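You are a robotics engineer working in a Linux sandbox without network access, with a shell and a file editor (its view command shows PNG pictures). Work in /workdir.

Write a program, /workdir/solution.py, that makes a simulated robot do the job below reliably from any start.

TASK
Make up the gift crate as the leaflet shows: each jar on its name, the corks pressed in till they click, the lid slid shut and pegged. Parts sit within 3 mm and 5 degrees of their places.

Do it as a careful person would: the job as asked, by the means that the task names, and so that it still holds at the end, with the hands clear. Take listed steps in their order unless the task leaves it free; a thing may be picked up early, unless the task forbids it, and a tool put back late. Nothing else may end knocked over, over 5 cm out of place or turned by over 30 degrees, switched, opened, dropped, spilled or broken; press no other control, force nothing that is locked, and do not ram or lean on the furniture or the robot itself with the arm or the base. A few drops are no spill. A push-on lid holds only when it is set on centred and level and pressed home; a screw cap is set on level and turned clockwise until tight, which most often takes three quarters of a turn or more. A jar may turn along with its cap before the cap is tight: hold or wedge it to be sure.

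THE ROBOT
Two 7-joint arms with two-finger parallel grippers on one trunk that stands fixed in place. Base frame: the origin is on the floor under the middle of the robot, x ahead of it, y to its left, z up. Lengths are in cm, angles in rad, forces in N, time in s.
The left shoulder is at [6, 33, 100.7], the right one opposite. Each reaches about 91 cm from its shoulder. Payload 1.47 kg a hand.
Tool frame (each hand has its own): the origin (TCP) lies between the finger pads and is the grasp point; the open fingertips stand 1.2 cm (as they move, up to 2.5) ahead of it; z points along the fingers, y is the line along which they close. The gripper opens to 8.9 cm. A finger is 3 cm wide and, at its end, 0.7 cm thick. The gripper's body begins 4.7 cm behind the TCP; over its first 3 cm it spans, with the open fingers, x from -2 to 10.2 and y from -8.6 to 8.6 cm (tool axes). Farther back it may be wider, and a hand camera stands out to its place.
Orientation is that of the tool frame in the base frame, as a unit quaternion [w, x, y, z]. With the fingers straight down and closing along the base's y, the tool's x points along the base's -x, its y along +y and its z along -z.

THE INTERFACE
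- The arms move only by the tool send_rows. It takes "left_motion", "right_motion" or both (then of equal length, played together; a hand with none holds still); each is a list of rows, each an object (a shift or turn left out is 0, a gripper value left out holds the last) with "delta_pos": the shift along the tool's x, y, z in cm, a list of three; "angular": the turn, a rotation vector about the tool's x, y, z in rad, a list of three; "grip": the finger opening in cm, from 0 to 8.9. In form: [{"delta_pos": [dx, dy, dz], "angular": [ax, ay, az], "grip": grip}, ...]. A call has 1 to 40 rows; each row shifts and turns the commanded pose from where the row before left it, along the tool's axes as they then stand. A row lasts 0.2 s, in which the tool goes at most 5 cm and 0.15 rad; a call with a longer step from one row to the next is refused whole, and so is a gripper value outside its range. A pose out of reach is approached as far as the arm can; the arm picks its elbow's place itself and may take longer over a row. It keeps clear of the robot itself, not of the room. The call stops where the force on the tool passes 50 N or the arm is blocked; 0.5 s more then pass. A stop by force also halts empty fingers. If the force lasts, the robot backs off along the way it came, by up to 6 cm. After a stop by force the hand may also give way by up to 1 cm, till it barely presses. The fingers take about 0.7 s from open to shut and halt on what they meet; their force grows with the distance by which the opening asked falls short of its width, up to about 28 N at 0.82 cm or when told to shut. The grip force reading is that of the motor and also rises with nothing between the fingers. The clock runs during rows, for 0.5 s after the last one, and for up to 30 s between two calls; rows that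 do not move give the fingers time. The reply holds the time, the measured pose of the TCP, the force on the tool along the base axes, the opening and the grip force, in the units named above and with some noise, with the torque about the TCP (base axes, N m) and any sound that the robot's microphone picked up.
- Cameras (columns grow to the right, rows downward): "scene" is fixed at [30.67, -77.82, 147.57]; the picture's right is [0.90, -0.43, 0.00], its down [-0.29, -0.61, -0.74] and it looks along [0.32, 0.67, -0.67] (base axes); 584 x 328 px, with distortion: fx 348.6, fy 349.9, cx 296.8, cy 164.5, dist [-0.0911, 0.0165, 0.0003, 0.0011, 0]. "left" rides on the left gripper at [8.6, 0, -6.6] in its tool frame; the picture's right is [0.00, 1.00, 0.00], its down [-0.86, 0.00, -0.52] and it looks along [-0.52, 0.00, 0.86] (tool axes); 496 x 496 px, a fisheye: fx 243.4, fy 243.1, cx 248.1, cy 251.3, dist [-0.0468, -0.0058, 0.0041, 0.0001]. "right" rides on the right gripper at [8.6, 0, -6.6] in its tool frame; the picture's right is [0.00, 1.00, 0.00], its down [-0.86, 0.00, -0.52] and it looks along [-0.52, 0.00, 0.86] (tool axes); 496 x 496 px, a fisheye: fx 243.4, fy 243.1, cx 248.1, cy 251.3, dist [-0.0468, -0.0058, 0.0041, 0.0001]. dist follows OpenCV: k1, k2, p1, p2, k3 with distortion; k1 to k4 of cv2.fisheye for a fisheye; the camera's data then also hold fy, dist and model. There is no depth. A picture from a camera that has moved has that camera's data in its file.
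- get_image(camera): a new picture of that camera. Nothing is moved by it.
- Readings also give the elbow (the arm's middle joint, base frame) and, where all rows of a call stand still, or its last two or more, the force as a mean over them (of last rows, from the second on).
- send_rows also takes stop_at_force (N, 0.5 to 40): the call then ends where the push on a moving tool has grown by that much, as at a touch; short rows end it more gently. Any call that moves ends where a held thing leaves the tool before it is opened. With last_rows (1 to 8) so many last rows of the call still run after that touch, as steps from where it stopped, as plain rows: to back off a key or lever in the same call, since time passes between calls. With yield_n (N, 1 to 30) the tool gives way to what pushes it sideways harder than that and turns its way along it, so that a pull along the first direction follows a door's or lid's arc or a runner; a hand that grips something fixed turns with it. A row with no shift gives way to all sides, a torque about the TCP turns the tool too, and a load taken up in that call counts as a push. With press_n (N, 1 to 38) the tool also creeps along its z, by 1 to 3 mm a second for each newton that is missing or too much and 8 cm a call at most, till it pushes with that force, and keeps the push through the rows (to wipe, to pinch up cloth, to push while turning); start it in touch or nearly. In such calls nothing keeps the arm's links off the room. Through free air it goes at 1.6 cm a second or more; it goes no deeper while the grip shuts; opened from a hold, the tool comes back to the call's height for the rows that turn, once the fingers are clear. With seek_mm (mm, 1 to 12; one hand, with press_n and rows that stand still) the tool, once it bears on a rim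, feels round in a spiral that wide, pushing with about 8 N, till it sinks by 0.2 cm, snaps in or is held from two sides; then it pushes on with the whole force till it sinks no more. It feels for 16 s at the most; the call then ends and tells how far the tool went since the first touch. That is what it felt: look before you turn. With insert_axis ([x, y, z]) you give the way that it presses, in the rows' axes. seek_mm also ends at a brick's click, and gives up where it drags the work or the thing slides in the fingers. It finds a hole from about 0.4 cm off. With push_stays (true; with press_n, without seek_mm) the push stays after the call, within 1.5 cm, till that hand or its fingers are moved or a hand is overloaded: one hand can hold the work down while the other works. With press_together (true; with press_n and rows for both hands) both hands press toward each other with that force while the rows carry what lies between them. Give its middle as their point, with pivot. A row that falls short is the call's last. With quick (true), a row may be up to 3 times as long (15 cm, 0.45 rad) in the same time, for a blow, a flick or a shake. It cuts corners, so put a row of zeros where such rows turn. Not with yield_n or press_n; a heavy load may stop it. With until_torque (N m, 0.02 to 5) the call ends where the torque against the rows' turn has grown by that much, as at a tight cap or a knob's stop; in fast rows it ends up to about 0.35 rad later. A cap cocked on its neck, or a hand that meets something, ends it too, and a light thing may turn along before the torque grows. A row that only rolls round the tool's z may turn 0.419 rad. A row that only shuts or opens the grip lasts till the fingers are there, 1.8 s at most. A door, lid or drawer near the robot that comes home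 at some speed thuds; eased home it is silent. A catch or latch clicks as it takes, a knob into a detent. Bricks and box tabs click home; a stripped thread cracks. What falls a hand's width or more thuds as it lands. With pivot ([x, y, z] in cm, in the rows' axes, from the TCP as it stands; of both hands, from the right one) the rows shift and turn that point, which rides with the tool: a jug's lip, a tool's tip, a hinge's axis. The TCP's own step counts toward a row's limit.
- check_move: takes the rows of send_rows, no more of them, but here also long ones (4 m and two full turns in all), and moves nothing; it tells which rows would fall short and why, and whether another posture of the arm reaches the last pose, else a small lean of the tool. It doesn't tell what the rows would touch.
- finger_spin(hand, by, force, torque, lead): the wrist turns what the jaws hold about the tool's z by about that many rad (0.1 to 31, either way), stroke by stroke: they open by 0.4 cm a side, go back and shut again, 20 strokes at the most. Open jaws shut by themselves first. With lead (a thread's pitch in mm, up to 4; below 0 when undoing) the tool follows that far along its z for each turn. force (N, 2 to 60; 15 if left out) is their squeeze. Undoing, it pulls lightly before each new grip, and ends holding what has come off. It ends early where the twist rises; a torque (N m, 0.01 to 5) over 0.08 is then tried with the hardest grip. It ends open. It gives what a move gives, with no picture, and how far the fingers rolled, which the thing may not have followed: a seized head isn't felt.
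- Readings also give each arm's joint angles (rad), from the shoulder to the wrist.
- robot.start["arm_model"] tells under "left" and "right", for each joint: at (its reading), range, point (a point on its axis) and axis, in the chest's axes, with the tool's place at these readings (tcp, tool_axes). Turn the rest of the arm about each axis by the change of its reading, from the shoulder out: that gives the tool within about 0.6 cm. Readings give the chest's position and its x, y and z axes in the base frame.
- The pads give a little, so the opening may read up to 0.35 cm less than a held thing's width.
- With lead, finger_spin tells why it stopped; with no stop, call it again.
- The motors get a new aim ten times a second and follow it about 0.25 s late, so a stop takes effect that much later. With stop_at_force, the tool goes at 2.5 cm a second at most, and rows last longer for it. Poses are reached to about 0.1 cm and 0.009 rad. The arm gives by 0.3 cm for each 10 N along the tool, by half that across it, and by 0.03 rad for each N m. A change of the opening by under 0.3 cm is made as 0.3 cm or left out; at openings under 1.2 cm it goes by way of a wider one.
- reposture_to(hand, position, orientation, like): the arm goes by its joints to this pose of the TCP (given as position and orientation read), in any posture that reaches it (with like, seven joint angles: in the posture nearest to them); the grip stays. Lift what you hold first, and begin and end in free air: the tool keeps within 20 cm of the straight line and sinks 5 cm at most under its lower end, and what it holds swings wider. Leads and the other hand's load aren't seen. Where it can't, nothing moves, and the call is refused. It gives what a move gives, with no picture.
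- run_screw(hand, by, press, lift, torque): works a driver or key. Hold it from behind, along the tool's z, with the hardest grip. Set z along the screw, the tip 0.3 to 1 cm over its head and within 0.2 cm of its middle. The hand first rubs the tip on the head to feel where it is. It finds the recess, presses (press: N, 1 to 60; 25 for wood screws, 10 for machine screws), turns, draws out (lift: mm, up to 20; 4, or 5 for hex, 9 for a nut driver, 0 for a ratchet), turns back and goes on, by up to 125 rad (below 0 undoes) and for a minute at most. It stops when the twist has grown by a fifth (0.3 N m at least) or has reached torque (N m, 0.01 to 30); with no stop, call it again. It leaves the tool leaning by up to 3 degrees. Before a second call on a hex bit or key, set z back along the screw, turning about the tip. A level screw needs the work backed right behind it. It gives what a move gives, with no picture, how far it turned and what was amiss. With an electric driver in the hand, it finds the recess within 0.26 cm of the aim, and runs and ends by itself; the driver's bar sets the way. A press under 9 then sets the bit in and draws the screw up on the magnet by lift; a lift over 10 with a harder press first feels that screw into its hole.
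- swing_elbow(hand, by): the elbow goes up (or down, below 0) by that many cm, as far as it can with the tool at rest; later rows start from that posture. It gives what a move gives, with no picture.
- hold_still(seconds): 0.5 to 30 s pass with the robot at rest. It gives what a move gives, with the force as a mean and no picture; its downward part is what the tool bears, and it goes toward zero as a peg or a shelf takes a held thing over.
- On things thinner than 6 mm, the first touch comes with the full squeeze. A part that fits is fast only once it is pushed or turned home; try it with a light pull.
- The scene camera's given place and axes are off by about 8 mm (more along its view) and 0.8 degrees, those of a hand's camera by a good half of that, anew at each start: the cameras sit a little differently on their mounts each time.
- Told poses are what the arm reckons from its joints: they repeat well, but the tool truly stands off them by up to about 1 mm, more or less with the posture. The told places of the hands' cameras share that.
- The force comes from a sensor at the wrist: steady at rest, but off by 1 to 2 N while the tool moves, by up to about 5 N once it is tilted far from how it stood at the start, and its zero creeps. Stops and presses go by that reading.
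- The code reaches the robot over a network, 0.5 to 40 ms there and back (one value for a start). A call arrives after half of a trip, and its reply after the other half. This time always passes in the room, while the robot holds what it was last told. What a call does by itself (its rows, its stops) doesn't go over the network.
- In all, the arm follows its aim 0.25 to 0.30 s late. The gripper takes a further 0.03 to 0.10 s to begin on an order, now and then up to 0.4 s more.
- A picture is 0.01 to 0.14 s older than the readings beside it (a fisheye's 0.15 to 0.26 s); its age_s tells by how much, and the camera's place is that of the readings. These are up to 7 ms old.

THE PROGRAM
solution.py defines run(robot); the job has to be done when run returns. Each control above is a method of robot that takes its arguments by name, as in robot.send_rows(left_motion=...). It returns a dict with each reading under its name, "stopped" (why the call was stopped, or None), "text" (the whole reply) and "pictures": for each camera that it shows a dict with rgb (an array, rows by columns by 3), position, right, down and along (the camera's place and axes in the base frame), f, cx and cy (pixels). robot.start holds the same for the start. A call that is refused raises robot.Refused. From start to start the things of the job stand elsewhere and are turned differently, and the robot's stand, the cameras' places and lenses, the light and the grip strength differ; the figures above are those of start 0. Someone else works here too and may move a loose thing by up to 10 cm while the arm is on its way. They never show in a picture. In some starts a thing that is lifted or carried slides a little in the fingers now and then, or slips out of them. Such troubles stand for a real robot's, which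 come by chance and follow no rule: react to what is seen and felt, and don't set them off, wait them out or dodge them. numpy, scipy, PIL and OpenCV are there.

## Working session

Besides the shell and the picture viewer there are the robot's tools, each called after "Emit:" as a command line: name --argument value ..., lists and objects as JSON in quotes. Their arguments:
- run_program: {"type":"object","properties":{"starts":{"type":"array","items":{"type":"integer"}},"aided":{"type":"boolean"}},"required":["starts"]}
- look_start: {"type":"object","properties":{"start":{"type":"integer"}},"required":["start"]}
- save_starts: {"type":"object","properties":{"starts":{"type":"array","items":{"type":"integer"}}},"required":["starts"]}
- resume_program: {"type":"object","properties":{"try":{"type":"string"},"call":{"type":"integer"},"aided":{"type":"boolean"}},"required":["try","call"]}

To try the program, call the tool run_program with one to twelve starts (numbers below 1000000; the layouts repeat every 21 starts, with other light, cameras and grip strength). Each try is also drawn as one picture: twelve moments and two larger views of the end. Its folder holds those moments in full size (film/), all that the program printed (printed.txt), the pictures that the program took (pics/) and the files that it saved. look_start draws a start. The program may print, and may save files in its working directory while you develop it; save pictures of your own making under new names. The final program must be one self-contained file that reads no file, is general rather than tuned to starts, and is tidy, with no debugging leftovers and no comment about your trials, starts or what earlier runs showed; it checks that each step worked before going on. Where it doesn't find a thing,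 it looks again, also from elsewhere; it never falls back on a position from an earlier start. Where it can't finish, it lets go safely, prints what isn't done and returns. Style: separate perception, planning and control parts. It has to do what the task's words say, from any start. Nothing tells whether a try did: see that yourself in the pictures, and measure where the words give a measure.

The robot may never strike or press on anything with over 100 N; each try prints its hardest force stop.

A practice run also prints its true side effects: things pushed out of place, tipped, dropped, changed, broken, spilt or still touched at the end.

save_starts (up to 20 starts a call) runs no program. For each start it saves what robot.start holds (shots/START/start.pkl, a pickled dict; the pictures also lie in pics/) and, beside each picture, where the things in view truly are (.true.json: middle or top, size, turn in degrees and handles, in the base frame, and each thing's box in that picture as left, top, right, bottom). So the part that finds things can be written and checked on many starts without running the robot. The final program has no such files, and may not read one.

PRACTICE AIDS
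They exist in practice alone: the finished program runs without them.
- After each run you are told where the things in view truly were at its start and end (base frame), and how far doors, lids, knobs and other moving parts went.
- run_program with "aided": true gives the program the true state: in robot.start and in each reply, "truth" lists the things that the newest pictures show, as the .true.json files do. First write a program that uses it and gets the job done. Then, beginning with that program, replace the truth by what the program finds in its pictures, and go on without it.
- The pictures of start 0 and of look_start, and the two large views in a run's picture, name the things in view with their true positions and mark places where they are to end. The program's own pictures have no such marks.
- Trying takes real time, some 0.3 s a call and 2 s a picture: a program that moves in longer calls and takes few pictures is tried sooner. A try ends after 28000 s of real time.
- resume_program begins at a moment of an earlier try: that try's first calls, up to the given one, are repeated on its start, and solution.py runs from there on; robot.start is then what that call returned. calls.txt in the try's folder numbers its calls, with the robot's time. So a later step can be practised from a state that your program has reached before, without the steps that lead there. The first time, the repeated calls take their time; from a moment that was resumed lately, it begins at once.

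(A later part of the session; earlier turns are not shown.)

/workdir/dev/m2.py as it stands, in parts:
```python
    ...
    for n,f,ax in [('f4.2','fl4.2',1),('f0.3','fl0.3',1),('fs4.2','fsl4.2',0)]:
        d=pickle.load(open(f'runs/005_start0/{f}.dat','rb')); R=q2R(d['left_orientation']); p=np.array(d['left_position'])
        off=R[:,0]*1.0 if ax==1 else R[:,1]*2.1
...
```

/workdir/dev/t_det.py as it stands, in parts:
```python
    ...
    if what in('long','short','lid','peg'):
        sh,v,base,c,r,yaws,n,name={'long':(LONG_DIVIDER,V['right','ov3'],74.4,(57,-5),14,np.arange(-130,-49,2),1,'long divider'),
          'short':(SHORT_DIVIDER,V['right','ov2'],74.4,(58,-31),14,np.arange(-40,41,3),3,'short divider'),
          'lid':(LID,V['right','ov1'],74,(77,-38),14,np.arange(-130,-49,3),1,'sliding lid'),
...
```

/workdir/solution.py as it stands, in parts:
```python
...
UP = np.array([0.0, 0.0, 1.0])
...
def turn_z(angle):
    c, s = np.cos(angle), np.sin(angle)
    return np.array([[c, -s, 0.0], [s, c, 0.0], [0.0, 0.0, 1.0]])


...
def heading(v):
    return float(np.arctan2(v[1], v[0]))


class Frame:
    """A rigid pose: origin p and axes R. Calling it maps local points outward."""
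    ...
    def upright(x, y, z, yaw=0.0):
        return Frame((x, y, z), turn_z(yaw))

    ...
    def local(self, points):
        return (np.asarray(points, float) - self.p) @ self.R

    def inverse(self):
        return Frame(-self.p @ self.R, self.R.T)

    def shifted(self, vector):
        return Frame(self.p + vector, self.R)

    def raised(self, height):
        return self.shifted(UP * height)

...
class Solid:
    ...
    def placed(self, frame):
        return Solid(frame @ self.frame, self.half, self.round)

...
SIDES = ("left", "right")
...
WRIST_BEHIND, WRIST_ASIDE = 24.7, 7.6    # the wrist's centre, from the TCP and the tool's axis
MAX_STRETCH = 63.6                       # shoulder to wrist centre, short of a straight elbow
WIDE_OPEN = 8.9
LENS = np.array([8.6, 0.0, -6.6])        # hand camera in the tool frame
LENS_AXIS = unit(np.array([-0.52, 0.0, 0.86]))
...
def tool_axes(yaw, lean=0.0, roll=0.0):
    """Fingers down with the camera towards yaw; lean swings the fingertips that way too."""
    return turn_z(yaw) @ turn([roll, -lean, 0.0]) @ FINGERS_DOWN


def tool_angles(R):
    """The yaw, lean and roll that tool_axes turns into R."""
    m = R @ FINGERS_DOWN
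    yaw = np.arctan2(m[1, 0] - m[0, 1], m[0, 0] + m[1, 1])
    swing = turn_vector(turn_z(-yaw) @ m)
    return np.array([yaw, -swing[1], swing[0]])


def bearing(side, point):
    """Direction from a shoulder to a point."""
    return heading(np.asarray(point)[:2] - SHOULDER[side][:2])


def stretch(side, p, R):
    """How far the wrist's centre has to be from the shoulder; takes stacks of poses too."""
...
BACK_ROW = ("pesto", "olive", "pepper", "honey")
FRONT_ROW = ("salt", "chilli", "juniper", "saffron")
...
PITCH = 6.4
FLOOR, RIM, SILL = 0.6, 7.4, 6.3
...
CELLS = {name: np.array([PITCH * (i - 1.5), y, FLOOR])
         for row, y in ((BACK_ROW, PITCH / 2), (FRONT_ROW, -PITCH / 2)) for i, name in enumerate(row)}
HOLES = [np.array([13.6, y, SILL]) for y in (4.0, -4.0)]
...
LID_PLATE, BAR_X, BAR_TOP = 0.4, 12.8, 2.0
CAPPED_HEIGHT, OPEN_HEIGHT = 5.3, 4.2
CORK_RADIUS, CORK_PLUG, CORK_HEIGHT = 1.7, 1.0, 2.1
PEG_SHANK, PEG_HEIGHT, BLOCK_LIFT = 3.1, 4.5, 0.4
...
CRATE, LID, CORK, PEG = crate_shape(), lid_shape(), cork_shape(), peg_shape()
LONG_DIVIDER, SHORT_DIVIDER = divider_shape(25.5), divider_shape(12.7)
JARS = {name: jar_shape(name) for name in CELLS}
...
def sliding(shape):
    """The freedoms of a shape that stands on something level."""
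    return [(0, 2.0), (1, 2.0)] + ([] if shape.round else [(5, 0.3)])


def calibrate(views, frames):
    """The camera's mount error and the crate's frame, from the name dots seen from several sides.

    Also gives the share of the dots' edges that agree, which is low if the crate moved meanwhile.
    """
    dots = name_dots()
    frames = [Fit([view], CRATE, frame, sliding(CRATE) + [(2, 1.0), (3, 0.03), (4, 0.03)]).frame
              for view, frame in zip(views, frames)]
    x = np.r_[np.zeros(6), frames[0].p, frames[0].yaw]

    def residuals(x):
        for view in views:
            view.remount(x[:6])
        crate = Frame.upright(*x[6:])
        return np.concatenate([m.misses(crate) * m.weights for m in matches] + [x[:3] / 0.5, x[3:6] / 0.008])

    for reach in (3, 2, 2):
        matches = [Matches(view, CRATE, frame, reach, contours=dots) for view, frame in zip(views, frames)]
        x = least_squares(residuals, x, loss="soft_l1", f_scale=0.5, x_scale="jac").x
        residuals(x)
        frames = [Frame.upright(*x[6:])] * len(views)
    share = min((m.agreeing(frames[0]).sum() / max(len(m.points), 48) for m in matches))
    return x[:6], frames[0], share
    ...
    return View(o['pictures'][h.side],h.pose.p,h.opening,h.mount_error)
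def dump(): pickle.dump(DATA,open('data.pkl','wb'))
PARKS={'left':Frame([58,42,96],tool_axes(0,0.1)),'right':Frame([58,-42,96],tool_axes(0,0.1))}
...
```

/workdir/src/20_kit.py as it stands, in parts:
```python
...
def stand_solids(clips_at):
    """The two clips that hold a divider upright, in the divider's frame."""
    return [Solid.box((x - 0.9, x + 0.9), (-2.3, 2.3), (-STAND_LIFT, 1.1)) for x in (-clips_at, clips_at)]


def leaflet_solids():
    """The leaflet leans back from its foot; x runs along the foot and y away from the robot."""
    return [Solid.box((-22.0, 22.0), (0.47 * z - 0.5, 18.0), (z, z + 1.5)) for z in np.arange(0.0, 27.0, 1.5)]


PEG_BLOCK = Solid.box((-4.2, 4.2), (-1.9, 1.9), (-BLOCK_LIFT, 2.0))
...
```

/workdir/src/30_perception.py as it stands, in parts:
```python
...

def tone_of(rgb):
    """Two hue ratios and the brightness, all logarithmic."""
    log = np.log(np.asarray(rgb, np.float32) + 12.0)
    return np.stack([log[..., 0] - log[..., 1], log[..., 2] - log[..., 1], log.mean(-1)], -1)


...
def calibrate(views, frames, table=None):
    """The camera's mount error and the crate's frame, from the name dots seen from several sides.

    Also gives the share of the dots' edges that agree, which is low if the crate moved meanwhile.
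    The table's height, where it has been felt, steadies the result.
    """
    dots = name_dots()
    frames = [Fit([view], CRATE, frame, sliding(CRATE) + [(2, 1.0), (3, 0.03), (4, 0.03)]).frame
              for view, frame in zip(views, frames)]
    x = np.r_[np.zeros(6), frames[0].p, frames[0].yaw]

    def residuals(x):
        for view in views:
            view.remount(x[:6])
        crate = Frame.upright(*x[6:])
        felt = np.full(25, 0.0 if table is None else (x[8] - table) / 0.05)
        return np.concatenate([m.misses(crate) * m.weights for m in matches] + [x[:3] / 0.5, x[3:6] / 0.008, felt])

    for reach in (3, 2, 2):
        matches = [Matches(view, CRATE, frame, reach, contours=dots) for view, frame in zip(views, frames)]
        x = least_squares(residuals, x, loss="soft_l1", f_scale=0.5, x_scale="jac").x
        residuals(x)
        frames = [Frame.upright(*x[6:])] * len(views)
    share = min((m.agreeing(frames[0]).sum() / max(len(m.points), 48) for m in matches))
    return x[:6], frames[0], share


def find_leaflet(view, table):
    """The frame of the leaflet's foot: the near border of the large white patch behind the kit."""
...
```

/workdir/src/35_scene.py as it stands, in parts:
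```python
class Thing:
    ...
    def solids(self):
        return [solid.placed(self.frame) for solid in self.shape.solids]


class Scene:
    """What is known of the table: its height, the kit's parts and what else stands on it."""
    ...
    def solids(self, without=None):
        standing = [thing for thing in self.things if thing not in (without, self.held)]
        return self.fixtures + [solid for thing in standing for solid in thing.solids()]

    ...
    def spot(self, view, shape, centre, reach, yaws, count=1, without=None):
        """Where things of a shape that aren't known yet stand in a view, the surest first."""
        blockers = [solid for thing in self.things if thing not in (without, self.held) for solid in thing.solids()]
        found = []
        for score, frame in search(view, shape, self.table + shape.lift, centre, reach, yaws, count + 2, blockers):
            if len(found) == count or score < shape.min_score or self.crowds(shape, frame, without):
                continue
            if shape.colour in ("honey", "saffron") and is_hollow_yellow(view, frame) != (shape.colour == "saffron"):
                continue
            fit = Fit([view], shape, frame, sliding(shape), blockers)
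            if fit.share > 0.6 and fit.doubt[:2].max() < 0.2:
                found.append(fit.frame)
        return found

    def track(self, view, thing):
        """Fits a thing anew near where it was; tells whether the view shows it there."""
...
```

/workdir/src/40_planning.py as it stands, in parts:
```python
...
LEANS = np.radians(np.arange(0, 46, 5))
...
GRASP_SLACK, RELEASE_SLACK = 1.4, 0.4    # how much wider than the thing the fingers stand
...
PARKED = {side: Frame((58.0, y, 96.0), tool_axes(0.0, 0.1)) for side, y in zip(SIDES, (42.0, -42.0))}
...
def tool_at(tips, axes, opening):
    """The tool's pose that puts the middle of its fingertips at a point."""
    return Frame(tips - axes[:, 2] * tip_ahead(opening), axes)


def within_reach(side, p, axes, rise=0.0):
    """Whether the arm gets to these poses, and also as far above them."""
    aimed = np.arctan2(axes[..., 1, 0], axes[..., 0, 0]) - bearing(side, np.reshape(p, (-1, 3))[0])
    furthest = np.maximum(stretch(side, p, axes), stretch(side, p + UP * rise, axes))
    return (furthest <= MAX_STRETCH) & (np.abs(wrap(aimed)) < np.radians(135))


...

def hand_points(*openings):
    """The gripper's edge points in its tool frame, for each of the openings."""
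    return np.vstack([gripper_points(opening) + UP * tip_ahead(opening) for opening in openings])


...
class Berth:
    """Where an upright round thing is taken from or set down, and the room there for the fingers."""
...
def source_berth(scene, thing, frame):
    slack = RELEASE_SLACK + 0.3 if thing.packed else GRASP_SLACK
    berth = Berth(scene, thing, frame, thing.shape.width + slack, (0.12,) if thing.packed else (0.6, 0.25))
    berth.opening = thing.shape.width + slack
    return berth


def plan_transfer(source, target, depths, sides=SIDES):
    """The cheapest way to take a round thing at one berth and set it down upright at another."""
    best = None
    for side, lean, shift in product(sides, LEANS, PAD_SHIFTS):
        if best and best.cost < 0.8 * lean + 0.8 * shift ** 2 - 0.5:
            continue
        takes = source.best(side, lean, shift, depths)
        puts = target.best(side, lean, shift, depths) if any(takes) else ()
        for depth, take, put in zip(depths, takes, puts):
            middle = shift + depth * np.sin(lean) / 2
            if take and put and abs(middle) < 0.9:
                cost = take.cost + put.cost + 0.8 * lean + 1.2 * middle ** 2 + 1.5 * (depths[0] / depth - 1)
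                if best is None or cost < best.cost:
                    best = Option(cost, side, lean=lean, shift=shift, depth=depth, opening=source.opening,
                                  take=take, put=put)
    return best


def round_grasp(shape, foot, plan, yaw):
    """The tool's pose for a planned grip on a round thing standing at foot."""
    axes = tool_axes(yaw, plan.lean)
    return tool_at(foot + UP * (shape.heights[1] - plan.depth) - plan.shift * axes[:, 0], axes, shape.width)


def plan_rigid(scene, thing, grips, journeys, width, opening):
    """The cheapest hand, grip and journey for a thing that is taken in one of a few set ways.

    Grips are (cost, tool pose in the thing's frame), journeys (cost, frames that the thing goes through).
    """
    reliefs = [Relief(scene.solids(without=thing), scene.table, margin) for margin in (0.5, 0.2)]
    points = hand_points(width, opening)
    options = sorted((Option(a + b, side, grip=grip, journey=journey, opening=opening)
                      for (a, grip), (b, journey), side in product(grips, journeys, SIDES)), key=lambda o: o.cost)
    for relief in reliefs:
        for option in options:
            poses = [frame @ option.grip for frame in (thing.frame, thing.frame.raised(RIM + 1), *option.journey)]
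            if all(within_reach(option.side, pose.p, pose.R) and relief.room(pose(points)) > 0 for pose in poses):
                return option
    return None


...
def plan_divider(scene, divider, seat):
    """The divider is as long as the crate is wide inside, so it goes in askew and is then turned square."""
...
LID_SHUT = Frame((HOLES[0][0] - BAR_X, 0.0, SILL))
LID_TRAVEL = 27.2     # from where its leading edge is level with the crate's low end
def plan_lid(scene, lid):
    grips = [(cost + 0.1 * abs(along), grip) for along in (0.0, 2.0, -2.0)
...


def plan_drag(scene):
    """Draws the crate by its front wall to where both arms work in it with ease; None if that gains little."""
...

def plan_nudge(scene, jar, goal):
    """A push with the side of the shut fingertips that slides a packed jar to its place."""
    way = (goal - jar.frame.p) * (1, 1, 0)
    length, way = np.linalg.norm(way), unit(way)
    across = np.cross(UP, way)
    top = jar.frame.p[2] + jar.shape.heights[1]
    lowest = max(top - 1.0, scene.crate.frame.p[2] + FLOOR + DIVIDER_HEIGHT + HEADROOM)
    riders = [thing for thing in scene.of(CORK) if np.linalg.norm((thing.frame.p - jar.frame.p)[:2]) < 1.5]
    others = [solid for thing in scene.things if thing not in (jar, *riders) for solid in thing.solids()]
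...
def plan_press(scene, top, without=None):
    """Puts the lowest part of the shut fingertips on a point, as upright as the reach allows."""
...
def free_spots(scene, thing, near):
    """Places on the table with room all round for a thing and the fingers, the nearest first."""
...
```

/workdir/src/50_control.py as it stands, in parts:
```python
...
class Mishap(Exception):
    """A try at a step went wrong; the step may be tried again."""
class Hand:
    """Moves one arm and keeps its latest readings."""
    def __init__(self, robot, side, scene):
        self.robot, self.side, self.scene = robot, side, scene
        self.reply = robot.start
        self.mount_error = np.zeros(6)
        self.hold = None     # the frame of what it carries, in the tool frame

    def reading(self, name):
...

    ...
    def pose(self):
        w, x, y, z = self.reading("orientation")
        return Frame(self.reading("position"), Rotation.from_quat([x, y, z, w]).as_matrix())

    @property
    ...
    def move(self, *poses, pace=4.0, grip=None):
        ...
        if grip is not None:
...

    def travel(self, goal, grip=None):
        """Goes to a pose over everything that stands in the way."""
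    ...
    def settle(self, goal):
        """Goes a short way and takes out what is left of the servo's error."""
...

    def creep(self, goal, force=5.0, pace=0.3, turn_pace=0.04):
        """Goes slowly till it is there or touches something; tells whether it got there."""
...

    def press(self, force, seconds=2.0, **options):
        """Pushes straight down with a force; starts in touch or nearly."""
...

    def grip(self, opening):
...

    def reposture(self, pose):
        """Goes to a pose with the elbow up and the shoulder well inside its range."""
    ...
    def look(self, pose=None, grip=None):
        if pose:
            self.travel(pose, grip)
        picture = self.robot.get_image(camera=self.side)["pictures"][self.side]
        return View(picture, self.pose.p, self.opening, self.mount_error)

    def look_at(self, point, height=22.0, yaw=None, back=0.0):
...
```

```bash
cd /workdir && python3 - <<'E'
p='src/50_control.py'; s=open(p).read()
s=s.replace('''        self.hold = None ''','''        self.height_error = 0.0
        self.hold = None ''')
s=s.replace('''        return Frame(self.reading("position"), Rotation.from_quat([x, y, z, w]).as_matrix())
''','''        return Frame(self.reading("position"), Rotation.from_quat([x, y, z, w]).as_matrix()).raised(-self.height_error)
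''')
open(p,'w').write(s)
p='src/40_planning.py'; s=open(p).read()
s=s.replace('''def hand_points(''','''def calibration_poses(side, point):
    """Poses that aim the camera at a point with the tool turned in several ways."""
    sign, poses = 1 if side == "right" else -1, []
    for distance, *angles in ((28, 10, 28, 0), (23, 10, 42, 0), (23, 90, 15, -15), (23, -65, 20, 20), (21, 0, 12, 0)):
        axes = tool_axes(*np.radians(angles) * (sign, 1, sign))
        pose = Frame(point - axes @ (LENS + distance * LENS_AXIS), axes)
        while stretch(side, pose.p, axes) > MAX_STRETCH:
            pose = pose.shifted(-turn_z(bearing(side, point))[:, 0])
        poses.append(pose)
    return poses


def hand_points(''')
open(p,'w').write(s)
E
cat > src/60_job.py <<'E'
# ======================================================================================
# The job
# ======================================================================================

LOOKOUTS = [("right", 70, -5), ("right", 57, -6), ("right", 58, -32), ("right", 76, -36), ("right", 58, -46),
            ("left", 58, 18), ("left", 74, 20), ("left", 62, 34), ("left", 80, 34), ("left", 84, 8)]
SET_DOWN_OFFSETS = list(product(np.arange(-0.5, 0.6, 0.25), repeat=2))
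JAR_DEPTHS, CORK_DEPTHS, PEG_DEPTHS = (1.4, 1.1, 0.9, 0.7), (1.0, 0.8, 0.6), (1.3, 1.0)


class Job:
    def __init__(self, robot):
        self.scene = Scene()
        self.hands = {side: Hand(robot, side, self.scene) for side in SIDES}
        self.views = {}

    # ---- finding things ----

    def use(self, side):
        """The hand on one side, with the other one out of its way."""
        for other in self.hands.values():
            if other.side != side and np.linalg.norm(other.pose.p - PARKED[other.side].p) > 2:
                other.travel(PARKED[other.side])
        return self.hands[side]

    def nearer(self, point):
        return self.use("left" if point[1] > 4 else "right")

    def find(self, shape, near, count=1, yaw=0.0, without=None):
        """Frames of things of a shape, looked for from one lookout after another, the nearest first."""
        yaws = (0.0,) if shape.round else yaw + np.radians(np.arange(-45, 46, 2.5))
        lookouts = sorted(LOOKOUTS, key=lambda lookout: np.hypot(*(np.array(lookout[1:]) - near[:2])))
        for turned_by, (side, x, y) in product((None, 0.7), lookouts):
            key, point = (turned_by, side, x, y), np.array([x, y, self.scene.table])
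            if key not in self.views:
                self.views[key] = self.use(side).look_at(point, 27.0 if shape.radius > 13 else 24.0, turned_by)
            for frame in self.scene.spot(self.views[key], shape, point, 17.0, yaws, count, without):
                yield frame
                count -= 1
            if not count:
                return
        raise Mishap(f"a {shape.colour} part is nowhere to be seen")

    def locate(self, thing, hand=None):
        """Looks at a thing from above, and searches for it if it is no longer there."""
        hand = self.use(hand.side) if hand else self.nearer(thing.frame.p)
        view = hand.look_at(thing.frame.p, 22.0)
        if not self.scene.track(view, thing):
            self.views = {}
            thing.set(next(self.find(thing.shape, thing.frame.p, 1, thing.frame.yaw, thing)))
        return view

    def calibrate(self, hand):
        """Finds how the camera sits on the hand, and how high the hand truly is over the table."""
        crate = self.scene.crate
        views = [hand.look(pose) for pose in calibration_poses(hand.side, crate.frame.p + UP)]
        frames = [next(iter(self.scene.spot(view, CRATE, crate.frame.p, 12.0, crate.frame.yaw
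                                            + np.radians(np.arange(-30, 31, 3)), without=crate)), None) for view in views]
        if None in frames:
            self.locate(crate, hand)
            raise Mishap("the crate is not in every view")
        hand.mount_error, frame, share = calibrate(views, frames)
        crate.set(Frame.upright(*frames[-1].p[:2], self.scene.table, frame.yaw))
        if share < 0.7:
            raise Mishap("the crate moved between the views")
        axes = next(axes for axes in (tool_axes(frame.yaw + np.pi / 2, lean) for lean in LEANS)
                    if within_reach(hand.side, tool_at(frame((0, -6.8, RIM)), axes, 0.0).p, axes, 3.0))
        corner = axes[:, 0] * 1.5 if axes[2, 0] > 0.01 else 0.0
        touch = tool_at(frame((0.0, -6.8, RIM)) + corner, axes, 0.0)
        hand.travel(touch.raised(2.0), grip=0.0)
        missed = not hand.creep(touch.raised(0.5)) or hand.creep(touch.raised(-0.6), 3.0, 0.08)
        table = frame.p[2] + hand.pose.p[2] - touch.p[2]
        hand.move(touch.raised(3.0))
        if missed:
            self.locate(crate, hand)
            raise Mishap("the crate's rim is not where it was seen")
        hand.mount_error, frame, share = calibrate(views, frames, table)
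        hand.height_error += table - self.scene.table
        crate.set(Frame.upright(*frame.p[:2], self.scene.table, frame.yaw))

    def survey(self):
        scene = self.scene
        for hand in self.hands.values():
            hand.reposture(PARKED[hand.side])
        scene.crate = scene.add("crate", CRATE, next(self.find(CRATE, (70, -5), yaw=-np.pi / 2)))
        for side in SIDES[::-1]:
            self.persist(self.calibrate, self.use(side))
        self.views = {}
        for height, yaw in ((30.0, 0.0), (34.0, -0.4), (26.0, 0.4)):
            foot = find_leaflet(self.use("left").look_at(scene.crate.frame.p, height, yaw, 1.0), scene.table)
            if foot:
                scene.fixtures += [solid.placed(foot) for solid in leaflet_solids()]
                break
        for name in CELLS:
            for frame in self.find(JARS[name], (76 if name in BACK_ROW else 70, 24)):
                scene.add(f"{name} jar", JARS[name], frame)
        for name, shape, near, count, yaw in (("cork", CORK, (58, 22), 4, 0.0), ("lid", LID, (76, -36), 1, -np.pi / 2),
                                              ("long divider", LONG_DIVIDER, (57, -6), 1, -np.pi / 2),
                                              ("short divider", SHORT_DIVIDER, (58, -32), 3, 0.0),
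                                              ("peg", PEG, (58, -46), 2, 0.0)):
            for frame in self.find(shape, near, count, yaw):
                scene.add(name, shape, frame)
        for divider in scene.of(LONG_DIVIDER, SHORT_DIVIDER):
            scene.fixtures += [solid.placed(divider.frame)
                               for solid in stand_solids(9.6 if divider.shape is LONG_DIVIDER else 4.2)]
        a, b = (peg.frame.p for peg in scene.of(PEG))
        scene.fixtures.append(PEG_BLOCK.placed(Frame((a + b) / 2, turn_z(heading(b - a)))))

    # ---- taking and leaving ----

    def take(self, hand, thing, grip, opening, depth):
        """Takes a thing with the tool at `grip` in its frame, after a last look from just above it."""
        if not self.scene.track(hand.look((thing.frame @ grip).raised(depth + 2.5), opening), thing):
            raise Mishap(f"the {thing.name} is no longer where it was")
        pose = thing.frame @ grip
        hand.settle(pose.raised(depth + 1.0))
        if not hand.creep(pose, 6.0):
            raise Mishap(f"the fingers met something on their way to the {thing.name}")
        hand.grip(0.0)
        if abs(hand.opening - thing.shape.grip_width) > 0.3:
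            hand.grip(opening)
            raise Mishap(f"the fingers did not close on the {thing.name}")
        hand.hold = hand.pose.inverse() @ thing.frame
        hand.hold.p[1] = grip.inverse().p[1]
        self.scene.held = thing

    def leave(self, hand, slack=RELEASE_SLACK, carrier=None, rise=3.0):
        thing, hand.hold, self.scene.held = self.scene.held, None, None
        thing.set(thing.frame, carrier)
        hand.grip(hand.opening + slack)
        hand.move(hand.pose.raised(rise), pace=1.0)

    def aim(self, hand, place):
        """The tool's pose that has what it holds at a place in the crate."""
        return self.scene.crate.frame @ place @ hand.hold.inverse()

    def hover(self, hand, place):
        """Brings what the hand holds over a place in the crate, following the crate if it has moved."""
        for _ in range(3):
            view = hand.look(self.aim(hand, place))
            self.check_hold(hand, view)
            if self.scene.track(view, self.scene.crate):
                return
            self.locate(self.scene.crate, hand)
        raise Mishap("the crate can't be made out")

    def check_hold(self, hand, view):
        pass

    # ---- the steps ----

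    def bring_crate_near(self):
        crate = self.scene.crate
        plan = plan_drag(self.scene)
        if plan:
            hand = self.use(plan.side)
            self.take(hand, crate, plan.grip, plan.opening, 1.9)
            goal = plan.journey[-1] @ hand.hold.inverse()
            hand.creep(goal, 15.0, 0.5, 0.02)
            self.leave(hand, 1.2)
            self.locate(crate, hand)

    def fit_divider(self, divider, seat):
        scene = self.scene
        self.locate(divider)
        plan = plan_divider(scene, divider, seat)
        if not plan:
            raise Mishap(f"no way to fit the {divider.name}")
        above, askew, square, down = (scene.crate.frame.inverse() @ frame for frame in plan.journey)
        hand = self.use(plan.side)
        self.take(hand, divider, plan.grip, plan.opening, 1.8)
        hand.move(hand.pose.raised(2.5), pace=0.8)
        self.hover(hand, above)
        hand.settle(self.aim(hand, above))
        if not (hand.creep(self.aim(hand, askew), 5.0, 0.4) and hand.creep(self.aim(hand, square), 10.0)):
            raise Mishap(f"the {divider.name} caught on its way in")
        scene.track(hand.look(), scene.crate)
        hand.settle(self.aim(hand, square))
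        hand.creep(self.aim(hand, down.raised(0.4)), 8.0, 0.25)
        hand.creep(self.aim(hand, down.raised(-0.25)), 6.0, 0.1)
        if hand.pose.p[2] > self.aim(hand, down).p[2] + 0.3:
            raise Mishap(f"the {divider.name} did not go down its guides")
        self.leave(hand, 1.3, scene.crate)
        divider.local = down

    def plan_move(self, thing, foot, depths, offsets, max_drop):
        """Plans for a round thing's way to a foot, straight or by way of a spot where hands change over."""
        scene = self.scene
        source = source_berth(scene, thing, thing.frame)
        target = Berth(scene, thing, foot, thing.shape.width + RELEASE_SLACK, (0.25, 0.12), offsets, max_drop)
        direct = plan_transfer(source, target, depths)
        if direct and direct.cost < 3.0:
            return direct, None
        for spot in free_spots(scene, thing, np.array([57.0, 0.0, scene.table]))[:12:3]:
            relay = source_berth(scene, thing, Frame(spot))
            first, second = plan_transfer(source, relay, depths), plan_transfer(relay, target, depths)
            if direct and second and second.cost > direct.cost - 1.2:
                break
            if first and second:
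                return first, spot
        if not direct:
            raise Mishap(f"no way to bring the {thing.name} to its place")
        return direct, None

    def take_round(self, thing, plan):
        """Takes an upright round thing; gives the turn about its axis that it is to be set down with."""
        hand = self.use(plan.side)
        thing.set(Frame(thing.frame.p), thing.carrier)
        self.take(hand, thing, round_grasp(thing.shape, np.zeros(3), plan, plan.take.yaw), plan.opening, plan.depth)
        hand.move(hand.pose.raised(1.5), pace=0.8)
        return hand, turn_z(plan.put.yaw - plan.take.yaw)

    def fetch(self, thing, foot, depths, offsets=((0.0, 0.0),), max_drop=0.0):
        """Takes a round thing and holds it over a foot in the crate; gives the hand and where to let go."""
        scene = self.scene
        for _ in range(3):
            if not thing.packed:
                self.locate(thing)
            plan, spot = self.plan_move(thing, scene.crate.frame @ Frame(foot), depths, offsets, max_drop)
            hand, spin = self.take_round(thing, plan)
            if spot is None:
                axes = scene.crate.frame.R.T
                place = Frame(foot + axes @ plan.put.offset + UP * plan.put.drop, axes @ spin)
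                self.hover(hand, place.raised(max(RIM + 0.8 - foot[2], 1.5)))
                return hand, place
            pose = Frame(spot, spin) @ hand.hold.inverse()
            self.check_hold(hand, hand.look(pose.raised(2.0)))
            hand.creep(pose.raised(0.4))
            hand.creep(pose.raised(-0.4), 3.0, 0.1)
            self.leave(hand, GRASP_SLACK)
            thing.set(Frame(spot))
        raise Mishap(f"the {thing.name} could not be brought over")

    def pack_jar(self, jar, foot):
        hand, place = self.fetch(jar, foot, JAR_DEPTHS, SET_DOWN_OFFSETS, 0.45)
        hand.settle(self.aim(hand, place.raised(RIM + 0.4 - FLOOR)))
        if not hand.creep(self.aim(hand, place.raised(1.2)), 5.0, 0.5):
            raise Mishap(f"the {jar.name} caught on its way in")
        hand.settle(self.aim(hand, place.raised(1.0)))
        hand.creep(self.aim(hand, place.raised(-0.1 if place.p[2] < FLOOR + 0.1 else 0.0)), 3.0, 0.12)
        self.leave(hand, carrier=self.scene.crate, rise=4.0)
        jar.local = Frame((*place.p[:2], FLOOR))
        self.centre_jar(jar, foot, hand)

    def measure_jar(self, jar, hand):
        scene = self.scene
        view = hand.look_at(jar.frame.p, 20.0)
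        scene.track(view, scene.crate)
        fit = Fit([view], jar.shape, jar.frame, sliding(jar.shape), scene.solids(jar), (12, 6, 3, 2), ground="wood")
        jar.set(fit.frame, scene.crate)
        return fit

    def centre_jar(self, jar, foot, hand):
        for _ in range(4):
            self.measure_jar(jar, hand)
            if np.linalg.norm((jar.local.p - foot)[:2]) < 0.16:
                return
            plan = plan_nudge(self.scene, jar, self.scene.crate.frame(foot))
            if not plan:
                print("no nudge", jar.name, jar.local.p - foot)
                return
            if plan.side != hand.side:
                hand = self.use(plan.side)
                continue
            hand.travel(plan.start.raised(3.5), grip=0.0)
            if hand.creep(plan.start, 4.0):
                hand.creep(plan.end, 8.0, 0.08)
                hand.move(plan.start, pace=0.3)
            hand.move(hand.pose.raised(3.5), pace=1.5)

    def cork_jar(self, cork, jar):
        scene = self.scene
        mouth = jar.local.p + UP * OPEN_HEIGHT
        hand, place = self.fetch(cork, mouth - UP * 0.2, CORK_DEPTHS, list(product((-0.15, 0.0, 0.15), repeat=2)))
        hand.settle(self.aim(hand, place.raised(0.8)))
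        hand.creep(self.aim(hand, place.raised(-0.9)), 6.0, 0.1)
        self.leave(hand, carrier=scene.crate)
        top = cork.frame.p + UP * CORK_HEIGHT
        plan = plan_press(scene, top, cork)
        hand = self.use(plan.side)
        hand.travel(plan.pose.raised(2.0), grip=0.0)
        hand.creep(plan.pose.raised(-0.9), 4.0, 0.15)
        hand.press(30.0, 3.0)
        hand.move(hand.pose.raised(3.0), pace=1.0)
        cork.local = Frame(mouth - UP * CORK_PLUG)

    def shut_lid(self, lid):
        scene = self.scene
        self.locate(lid)
        plan = plan_lid(scene, lid)
        hand = self.use(plan.side)
        self.take(hand, lid, plan.grip, plan.opening, 1.4)
        hand.move(hand.pose.raised(2.0), pace=0.6)
        before = LID_SHUT.shifted((LID_TRAVEL + 2.0, 0.0, 0.5))
        hand.travel(self.aim(hand, before))
        watcher = self.hands["left"]
        for _ in range(3):
            view = watcher.look_at(scene.crate.frame((12.0, 0.0, SILL)), 16.0, -np.pi / 4)
            scene.track(view, scene.crate)
            fit = Fit([view], LID, lid.frame, [(0, 1.0), (1, 1.0), (2, 0.5), (4, 0.05), (5, 0.03)], scene.solids(),
                      (16, 8, 4, 2), lid.frame @ Frame((BAR_X, 0, 0)))
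            hand.hold = hand.pose.inverse() @ fit.frame
            hand.settle(self.aim(hand, before))
        hand.creep(self.aim(hand, LID_SHUT.shifted((LID_TRAVEL - 1.3, 0.0, 0.3))), 5.0, 0.2)
        hand.creep(self.aim(hand, LID_SHUT.shifted((LID_TRAVEL - 1.3, 0.0, -0.05))), 5.0, 0.1)
        watcher.look()
        hand.creep(self.aim(hand, LID_SHUT.shifted((LID_TRAVEL - 5.0, 0.0, 0.0))), 6.0, 0.2)
        watcher.look()
        self.use(hand.side)
        hand.creep(self.aim(hand, LID_SHUT.shifted((1.0, 0.0, 0.0))), 10.0, 0.5)
        hand.creep(self.aim(hand, LID_SHUT.shifted((-0.3, 0.0, 0.0))), 8.0, 0.1)
        self.leave(hand, 1.2, scene.crate)
        lid.local = LID_SHUT
        self.locate(scene.crate, hand)

    def set_peg(self, peg, hole):
        mouth = hole + UP * BAR_TOP
        hand, place = self.fetch(peg, mouth - UP * PEG_SHANK, PEG_DEPTHS)
        hand.settle(self.aim(hand, place.raised(PEG_SHANK + 0.4)))
        hand.creep(self.aim(hand, place.raised(-0.2)), 5.0, 0.15)
        hand.press(12.0, 1.0)
        self.leave(hand, 0.8, self.scene.crate)

    def persist(self, step, *arguments, tries=3):
        for _ in range(tries - 1):
            try:
                return step(*arguments)
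            except Mishap as mishap:
                print(f"Trying again: {mishap}.")
                if self.scene.held:
                    raise
        return step(*arguments)

    def run(self):
        scene = self.scene
        self.survey()
        self.persist(self.bring_crate_near)
        self.persist(self.fit_divider, scene.of(LONG_DIVIDER)[0], Frame((0, 0, FLOOR)))
        for divider, x in zip(scene.of(SHORT_DIVIDER), (-PITCH, 0.0, PITCH)):
            self.persist(self.fit_divider, divider, Frame.upright(x, 0, FLOOR, np.pi / 2))
        for name, foot in CELLS.items():
            self.persist(self.pack_jar, scene.of(JARS[name])[0], foot)
        for cork, name in zip(scene.of(CORK), FRONT_ROW):
            self.persist(self.cork_jar, cork, scene.of(JARS[name])[0])
        self.persist(self.shut_lid, scene.of(LID)[0])
        for peg, hole in zip(scene.of(PEG), HOLES):
            self.persist(self.set_peg, peg, hole)
        for side in SIDES:
            self.use(side)


def run(robot):
    Job(robot).run()
E
cat > dev/log.py <<'E'
# dev wrappers: log every call, keep every picture
import pickle,time,inspect,traceback
np.set_printoptions(precision=2,suppress=True,linewidth=170)
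LOG=open('log.txt','w'); PICS=open('data.pkl','wb'); NP=[0]; TRUTH=[None]; NCALL=[0]
def log(*a): print(*a,file=LOG,flush=True)
_print=print
def print(*a,**k):
    _print(*a,**k)
    if 'file' not in k: log('PRINT',*a)
def where():
    return '>'.join([f'{f.function}:{f.lineno}' if f.function not in('send','persist','run','wrapped') else '' for f in inspect.stack(0)[2:7] if f.function not in('send','persist','run','wrapped','<module>')][::-1])
def things(o):
    t=o.get('truth'); return None if t is None else (t if isinstance(t,list) else t['things'])
class Spy:
    def __init__(s,r): s.r=r; s.start=r.start; s.Refused=r.Refused; s.job=None
    def get_image(s,camera):
        o=s.r.get_image(camera=camera); NCALL[0]+=1; h=s.job.hands[camera]; sc=s.job.scene
        pic=dict(o['pictures'][camera]); pic['rgb']=cv2.imencode('.png',np.ascontiguousarray(pic['rgb']))[1]
        pickle.dump(dict(n=NP[0],side=camera,pic=pic,p=h.pose.p,opening=h.opening,err=h.mount_error,truth=things(o),where=where(),
            hold=None if not h.hold else (sc.held.name,h.hold.p,h.hold.R),things=[(t.name,t.frame.p,t.frame.R,t.packed) for t in sc.things]),PICS); PICS.flush()
        x=''
        if things(o):
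            TRUTH[0]=things(o)
            if h.hold:
                c=sc.held.frame([0,0,np.mean([0,sc.held.shape.heights[1]])])
                T=[t for t in things(o) if sc.held.name in t['name']]
                if T: t=min(T,key=lambda t:np.linalg.norm(t['centre']-c)); x=f"held {sc.held.name} off {(t['centre']-c)@turn_z(h.pose.yaw)} tilt {t.get('tilt')}"
        log(f'#{NCALL[0]} PIC {NP[0]} {camera[0]} {where()}',x); NP[0]+=1
        return o
    def __getattr__(s,n):
        def f(**k):
            o=getattr(s.r,n)(**k); NCALL[0]+=1
            side=k.get('hand') or ('left' if 'left_motion' in k else 'right')
            w,x,y,z=o[side+'_orientation']; a=np.degrees(tool_angles(Rotation.from_quat([x,y,z,w]).as_matrix()))
            extra=' '.join(l for l in o['text'].split('\n') if any(q in l.lower() for q in('sound','click','thud','heard','seek','felt','sank','short of')))
            log(f"#{NCALL[0]} {o['time_s']:.0f}s {side[0]} {where()} p{np.array(o[side+'_position'])} a{np.round(a)} F{np.array(o[side+'_wrist_force'])} w{o[side+'_grip_width']} g{o[side+'_grasp_force']}",o['stopped'] or '',extra)
            return o
        return f
def wrap_fn(name,show):
    fn=globals()[name]
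    def wrapped(*a,**k):
        t=time.process_time(); r=fn(*a,**k); log('  ',name,show(r,*a),'%.1fs'%(time.process_time()-t)); return r
    globals()[name]=wrapped
def dg(x): return int(round(np.degrees(x)))
wrap_fn('plan_transfer',lambda o,*a:o and '%s c%.1f ln%d s%+.1f d%.1f y%d>%d off%s dr%.2f'%(o.side,o.cost,dg(o.lean),o.shift,o.depth,dg(o.take.yaw),dg(o.put.yaw),o.put.offset[:2],o.put.drop))
wrap_fn('plan_rigid',lambda o,*a:o and f'{o.side} c{o.cost:.1f} {o.grip.p} {np.degrees(tool_angles(o.grip.R))} to {o.journey[-1].p}')
wrap_fn('plan_nudge',lambda o,*a:o and f'{o.side} c{o.cost:.1f} {np.degrees(tool_angles(o.axes))} {o.end.p-o.start.p}')
wrap_fn('calibrate',lambda r,*a:f'{r[0][:3]} {np.degrees(r[0][3:])} {r[1].p} sh{r[2]:.2f} {a[2:]}')
_Fit=Fit
class Fit(_Fit):
    def __init__(s,views,shape,frame,*a,**k):
        _Fit.__init__(s,views,shape,frame,*a,**k); x=''
        if TRUTH[0] and shape is not CORK:
            c=s.frame([0.4 if shape is CRATE else 0,0,shape.heights[1]/2]); t=min(TRUTH[0],key=lambda t:np.linalg.norm(t['centre']-c)); x=f"{t['name']} err {(c-t['centre'])[:2]}"
        log(f'   fit {shape.colour}{shape.radius:.0f} {s.frame.p} y{np.degrees(s.frame.yaw):.1f} moved {s.frame.p-frame.p} n{s.count} sh{s.share:.2f} dbt{s.doubt.max():.2f}',x)
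def run(robot):
    spy=Spy(robot); job=spy.job=Job(spy)
    try: job.run()
    except Exception as e:
        log(traceback.format_exc()); print('FAILED',repr(e),traceback.extract_tb(e.__traceback__)[-1].name,'call',NCALL[0])
    print('cpu %.0f pics %d'%(time.process_time(),NP[0]))
E
cat > dev/b.sh <<'E'
#!/bin/bash
cd /workdir; cat src/*.py $(for a in "$@"; do echo dev/$a.py; done) > solution.py; python3 -m py_compile solution.py
E
dev/b.sh log
```

```text
(no output)
```

Emit:
run_program --starts '[1,7]' --aided true

```text
start 1: the program ran to its end; ended at 76 s after 46 calls; force stops 0; side effects: none; picture: runs/009_start1/film.png
truly, at the start (base frame, cm): gift crate middle [71.7, -4.4, 77.7], turned -91.0 degrees; long divider middle [54.5, -3.1, 76.2], turned -85.0 degrees; short divider middle [56.9, -29.3, 76.2], turned 2.0 degrees; short divider middle [57.0, -33.7, 76.2], turned 2.0 degrees; short divider middle [57.2, -38.0, 76.2], turned 2.0 degrees; pesto jar middle [82.6, 34.6, 76.6], turned -65.0 degrees; olive jar middle [85.7, 21.7, 76.6], turned -64.0 degrees; pepper jar middle [78.5, 24.0, 76.6], turned -97.0 degrees; honey jar middle [74.9, 15.7, 76.6], turned -105.0 degrees; salt jar middle [74.0, 33.4, 76.1], turned -101.0 degrees; chilli jar middle [66.7, 28.6, 76.1], turned -97.0 degrees; juniper jar middle [65.9, 21.0, 76.1], turned -94.0 degrees; saffron jar middle [67.3, 14.6, 76.1], turned -106.0 degrees; sliding lid middle [72.8, -37.5, 75.0], turned -92.0 degrees; lid peg middle [55.5, -49.2, 76.6], turned -89.0 degrees; lid peg middle [59.5, -49.2, 76.6], turned -89.0 degrees
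truly, at the end (base frame, cm): gift crate middle [71.7, -4.4, 77.7], turned -91.0 degrees; long divider middle [54.5, -3.1, 76.2], turned -85.0 degrees; short divider middle [56.9, -29.3, 76.2], turned 2.0 degrees; short divider middle [57.0, -33.7, 76.2], turned 2.0 degrees; short divider middle [57.2, -38.0, 76.2], turned 2.0 degrees; pesto jar middle [82.6, 34.6, 76.6], turned -65.0 degrees; olive jar middle [85.7, 21.7, 76.6], turned -64.0 degrees; pepper jar middle [78.5, 24.0, 76.6], turned -97.0 degrees; honey jar middle [74.9, 15.7, 76.6], turned -105.0 degrees; salt jar middle [74.0, 33.4, 76.1], turned -101.0 degrees; chilli jar middle [66.7, 28.6, 76.1], turned -97.0 degrees; juniper jar middle [65.9, 21.0, 76.1], turned -94.0 degrees; saffron jar middle [67.3, 14.6, 76.1], turned -106.0 degrees; sliding lid middle [72.8, -37.5, 75.0], turned -92.0 degrees; lid peg middle [55.5, -49.2, 76.6], turned -89.0 degrees; lid peg middle [59.5, -49.2, 76.6], turned -89.0 degrees
Trying again: the crate is not in every view.
Trying again: the crate is not in every view.
FAILED Mishap('the crate is not in every view') calibrate call 46
cpu 7 pics 22

start 7: the program ran to its end; ended at 75 s after 46 calls; force stops 0; side effects: none; picture: runs/009_start7/film.png
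truly, at the start (base frame, cm): gift crate middle [71.5, -3.6, 77.7], turned -85.0 degrees; long divider middle [55.9, -1.8, 76.2], turned -91.0 degrees; short divider middle [58.0, -28.8, 76.2], turned 1.0 degrees; short divider middle [58.1, -33.2, 76.2], turned 1.0 degrees; short divider middle [58.2, -37.6, 76.2], turned 1.0 degrees; pesto jar middle [75.4, 39.2, 76.6], turned -124.0 degrees; olive jar middle [78.6, 29.4, 76.6], turned -56.0 degrees; pepper jar middle [79.3, 21.2, 76.6], turned -88.0 degrees; honey jar middle [78.5, 15.2, 76.6], turned -98.0 degrees; salt jar middle [66.9, 37.6, 76.1], turned -96.0 degrees; chilli jar middle [71.0, 30.8, 76.1], turned -103.0 degrees; juniper jar middle [70.7, 21.7, 76.1], turned -77.0 degrees; saffron jar middle [70.1, 15.5, 76.1], turned -88.0 degrees; sliding lid middle [75.2, -40.4, 75.0], turned -94.0 degrees; lid peg middle [55.6, -47.0, 76.6], turned -59.0 degrees; lid peg middle [59.0, -45.0, 76.6], turned -59.0 degrees
truly, at the end (base frame, cm): gift crate middle [71.5, -3.6, 77.7], turned -85.0 degrees; long divider middle [55.9, -1.8, 76.2], turned -91.0 degrees; short divider middle [58.0, -28.8, 76.2], turned 1.0 degrees; short divider middle [58.1, -33.2, 76.2], turned 1.0 degrees; short divider middle [58.2, -37.6, 76.2], turned 1.0 degrees; pesto jar middle [75.4, 39.2, 76.6], turned -124.0 degrees; olive jar middle [78.6, 29.4, 76.6], turned -56.0 degrees; pepper jar middle [79.3, 21.2, 76.6], turned -88.0 degrees; honey jar middle [78.5, 15.2, 76.6], turned -98.0 degrees; salt jar middle [66.9, 37.6, 76.1], turned -96.0 degrees; chilli jar middle [71.0, 30.8, 76.1], turned -103.0 degrees; juniper jar middle [70.7, 21.7, 76.1], turned -77.0 degrees; saffron jar middle [70.1, 15.5, 76.1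], turned -88.0 degrees; sliding lid middle [75.2, -40.4, 75.0], turned -94.0 degrees; lid peg middle [55.6, -47.0, 76.6], turned -59.0 degrees; lid peg middle [59.0, -45.0, 76.6], turned -59.0 degrees
Trying again: the crate is not in every view.
Trying again: the crate is not in every view.
FAILED Mishap('the crate is not in every view') calibrate call 46
cpu 7 pics 22
```

```bash
cd /workdir
head -30 runs/009_start1/log.txt | cut -c1-220; head -5 runs/009_start1/calls.txt
```

```text
#1 4s l survey:1287>reposture:1193 p[58.05 42.05 96.  ] a[ 0.  6. -0.] F[ 0.1  0.  -0.1] w8.87 g0.1  
#2 7s r survey:1287>reposture:1193 p[ 57.96 -42.05  96.01] a[-0.  6.  0.] F[0.1 0.  0.4] w8.87 g0.0  
#3 10s r look_at:1203>look:1198>travel:1160>move:1149 p[62.79 -6.4  92.82] a[12. 10. -0.] F[0.  0.2 0.4] w8.87 g0.1  
#4 PIC 0 r survey:1288>find:1239>look_at:1203>look:1199 
   fit wood16 [71.93 -3.8  74.  ] y-90.8 moved [-0.17 -0.3   0.  ] n447 sh0.88 dbt0.02 gift crate err [0.22 0.2 ]
#5 13s r calibrate:1259>look:1198>travel:1160>move:1149 p[69.02 -4.4  93.17] a[10. 28.  0.] F[0.3 0.5 1.2] w8.87 g0.0  
#6 PIC 1 r survey:1290>calibrate:1259>look:1199 
#7 14s r calibrate:1259>look:1198>travel:1160>move:1149 p[65.75 -4.88 86.88] a[10. 42. -0.] F[0.2 0.7 1.3] w8.87 g0.2  
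#8 PIC 2 r survey:1290>calibrate:1259>look:1199 
#9 18s r calibrate:1259>look:1198>travel:1160>move:1149 p[68.45 -3.98 88.02] a[ 90.  15. -15.] F[-0.3  0.1  0.6] w8.87 g0.0  
#10 PIC 3 r survey:1290>calibrate:1259>look:1199 
#11 24s r calibrate:1259>look:1198>travel:1160>move:1149 p[67.27 -4.6  87.65] a[-65.  20.  20.] F[0.3 0.7 0.8] w8.87 g0.0  
#12 PIC 4 r survey:1290>calibrate:1259>look:1199 
#13 27s r calibrate:1259>look:1198>travel:1160>move:1149 p[71.74 -3.81 86.5 ] a[-0. 12.  0.] F[0.  0.3 0.3] w8.87 g0.2  
#14 PIC 5 r survey:1290>calibrate:1259>look:1199 
   fit wood16 [71.91 -3.82 74.  ] y-90.9 moved [ 0.08 -0.51  0.  ] n391 sh0.88 dbt0.02 gift crate err [0.2  0.18]
   fit wood16 [71.79 -3.92 74.  ] y-90.6 moved [-0.04 -0.62  0.  ] n236 sh0.53 dbt0.03 gift crate err [0.08 0.08]
   fit wood16 [71.59 -3.77 74.  ] y-91.0 moved [-0.24  0.13  0.  ] n307 sh0.74 dbt0.02 gift crate err [-0.11  0.23]
   fit wood16 [71.84 -4.29 74.  ] y-90.8 moved [ 0.01 -0.38  0.  ] n271 sh0.63 dbt0.01 gift crate err [ 0.14 -0.29]
#15 30s r look_at:1203>look:1198>travel:1160>move:1149 p[64.78 -5.31 88.05] a[12. 10. -0.] F[ 0.1 -0.1  0.4] w8.87 g0.0  
#16 PIC 6 r calibrate:1263>locate:1250>look_at:1203>look:1199 
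   fit wood16 [71.88 -3.86 74.  ] y-90.7 moved [-0.05 -0.06  0.  ] n324 sh0.65 dbt0.02 gift crate err [0.17 0.14]
#17 32s r look_at:1203>look:1198>travel:1160>move:1149 p[62.85 -6.5  93.02] a[12. 10. -0.] F[0.2 0.1 0.6] w8.87 g0.1  
#18 PIC 7 r calibrate:1263>locate:1253>find:1239>look_at:1203>look:1199 
   fit wood16 [71.92 -3.8  74.  ] y-90.8 moved [-0.18 -0.3   0.  ] n507 sh1.00 dbt0.02 gift crate err [0.22 0.2 ]
PRINT Trying again: the crate is not in every view.
#19 34s r calibrate:1259>look:1198>travel:1160>move:1149 p[69.07 -4.33 93.09] a[10. 28.  0.] F[0.3 0.4 0.9] w8.87 g0.0  
#20 PIC 8 r survey:1290>calibrate:1259>look:1199 
#21 36s r calibrate:1259>look:1198>travel:1160>move:1149 p[65.7  -5.   86.97] a[10. 42.  0.] F[0.1 0.7 1.1] w8.87 g0.0  
#22 PIC 9 r survey:1290>calibrate:1259>look:1199 
1 3.5 s reposture_to
2 6.8 s reposture_to
3 10.2 s send_rows
4 10.2 s get_image
5 12.7 s send_rows
```

```bash
cd /workdir && python3 - <<'E'
p='src/35_scene.py'; s=open(p).read()
s=s.replace('''            fit = Fit([view], shape, frame, sliding(shape), blockers)
            if fit.share > 0.6 and fit.doubt[:2].max() < 0.2:
                found.append(fit.frame)
''','''            fit = Fit([view], shape, frame, sliding(shape) + (FLOATING if shape is CRATE else []), blockers)
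            if fit.share > 0.6 and fit.doubt[:2].max() < 0.2:
                found.append(Frame.upright(*fit.frame.p[:2], frame.p[2], fit.frame.yaw))
''')
open(p,'w').write(s)
p='src/30_perception.py'; s=open(p).read()
s=s.replace('''sliding(CRATE) + [(2, 1.0), (3, 0.03), (4, 0.03)]).frame
              for view, frame in zip(views, frames)]''','''sliding(CRATE) + FLOATING).frame for view, frame in zip(views, frames)]''')
s=s.replace('''

def tone_of''','''FLOATING = [(2, 1.0), (3, 0.03), (4, 0.03)]    # freedoms that take up a camera's unknown mount error


def tone_of''',1)
open(p,'w').write(s)
E
dev/b.sh log
```

```text
(no output)
```

Emit:
run_program --starts '[1]' --aided true

```text
start 1: the program ran to its end; ended at 76 s after 46 calls; force stops 0; side effects: none; picture: runs/010_start1/film.png
truly, at the start (base frame, cm): gift crate middle [71.7, -4.4, 77.7], turned -91.0 degrees; long divider middle [54.5, -3.1, 76.2], turned -85.0 degrees; short divider middle [56.9, -29.3, 76.2], turned 2.0 degrees; short divider middle [57.0, -33.7, 76.2], turned 2.0 degrees; short divider middle [57.2, -38.0, 76.2], turned 2.0 degrees; pesto jar middle [82.6, 34.6, 76.6], turned -65.0 degrees; olive jar middle [85.7, 21.7, 76.6], turned -64.0 degrees; pepper jar middle [78.5, 24.0, 76.6], turned -97.0 degrees; honey jar middle [74.9, 15.7, 76.6], turned -105.0 degrees; salt jar middle [74.0, 33.4, 76.1], turned -101.0 degrees; chilli jar middle [66.7, 28.6, 76.1], turned -97.0 degrees; juniper jar middle [65.9, 21.0, 76.1], turned -94.0 degrees; saffron jar middle [67.3, 14.6, 76.1], turned -106.0 degrees; sliding lid middle [72.8, -37.5, 75.0], turned -92.0 degrees; lid peg middle [55.5, -49.2, 76.6], turned -89.0 degrees; lid peg middle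 [59.5, -49.2, 76.6], turned -89.0 degrees
truly, at the end (base frame, cm): gift crate middle [71.7, -4.4, 77.7], turned -91.0 degrees; long divider middle [54.5, -3.1, 76.2], turned -85.0 degrees; short divider middle [56.9, -29.3, 76.2], turned 2.0 degrees; short divider middle [57.0, -33.7, 76.2], turned 2.0 degrees; short divider middle [57.2, -38.0, 76.2], turned 2.0 degrees; pesto jar middle [82.6, 34.6, 76.6], turned -65.0 degrees; olive jar middle [85.7, 21.7, 76.6], turned -64.0 degrees; pepper jar middle [78.5, 24.0, 76.6], turned -97.0 degrees; honey jar middle [74.9, 15.7, 76.6], turned -105.0 degrees; salt jar middle [74.0, 33.4, 76.1], turned -101.0 degrees; chilli jar middle [66.7, 28.6, 76.1], turned -97.0 degrees; juniper jar middle [65.9, 21.0, 76.1], turned -94.0 degrees; saffron jar middle [67.3, 14.6, 76.1], turned -106.0 degrees; sliding lid middle [72.8, -37.5, 75.0], turned -92.0 degrees; lid peg middle [55.5, -49.2, 76.6], turned -89.0 degrees; lid peg middle [59.5, -49.2, 76.6], turned -89.0 degrees
Trying again: the crate is not in every view.
Trying again: the crate is not in every view.
FAILED Mishap('the crate is not in every view') calibrate call 46
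cpu 7 pics 22
```

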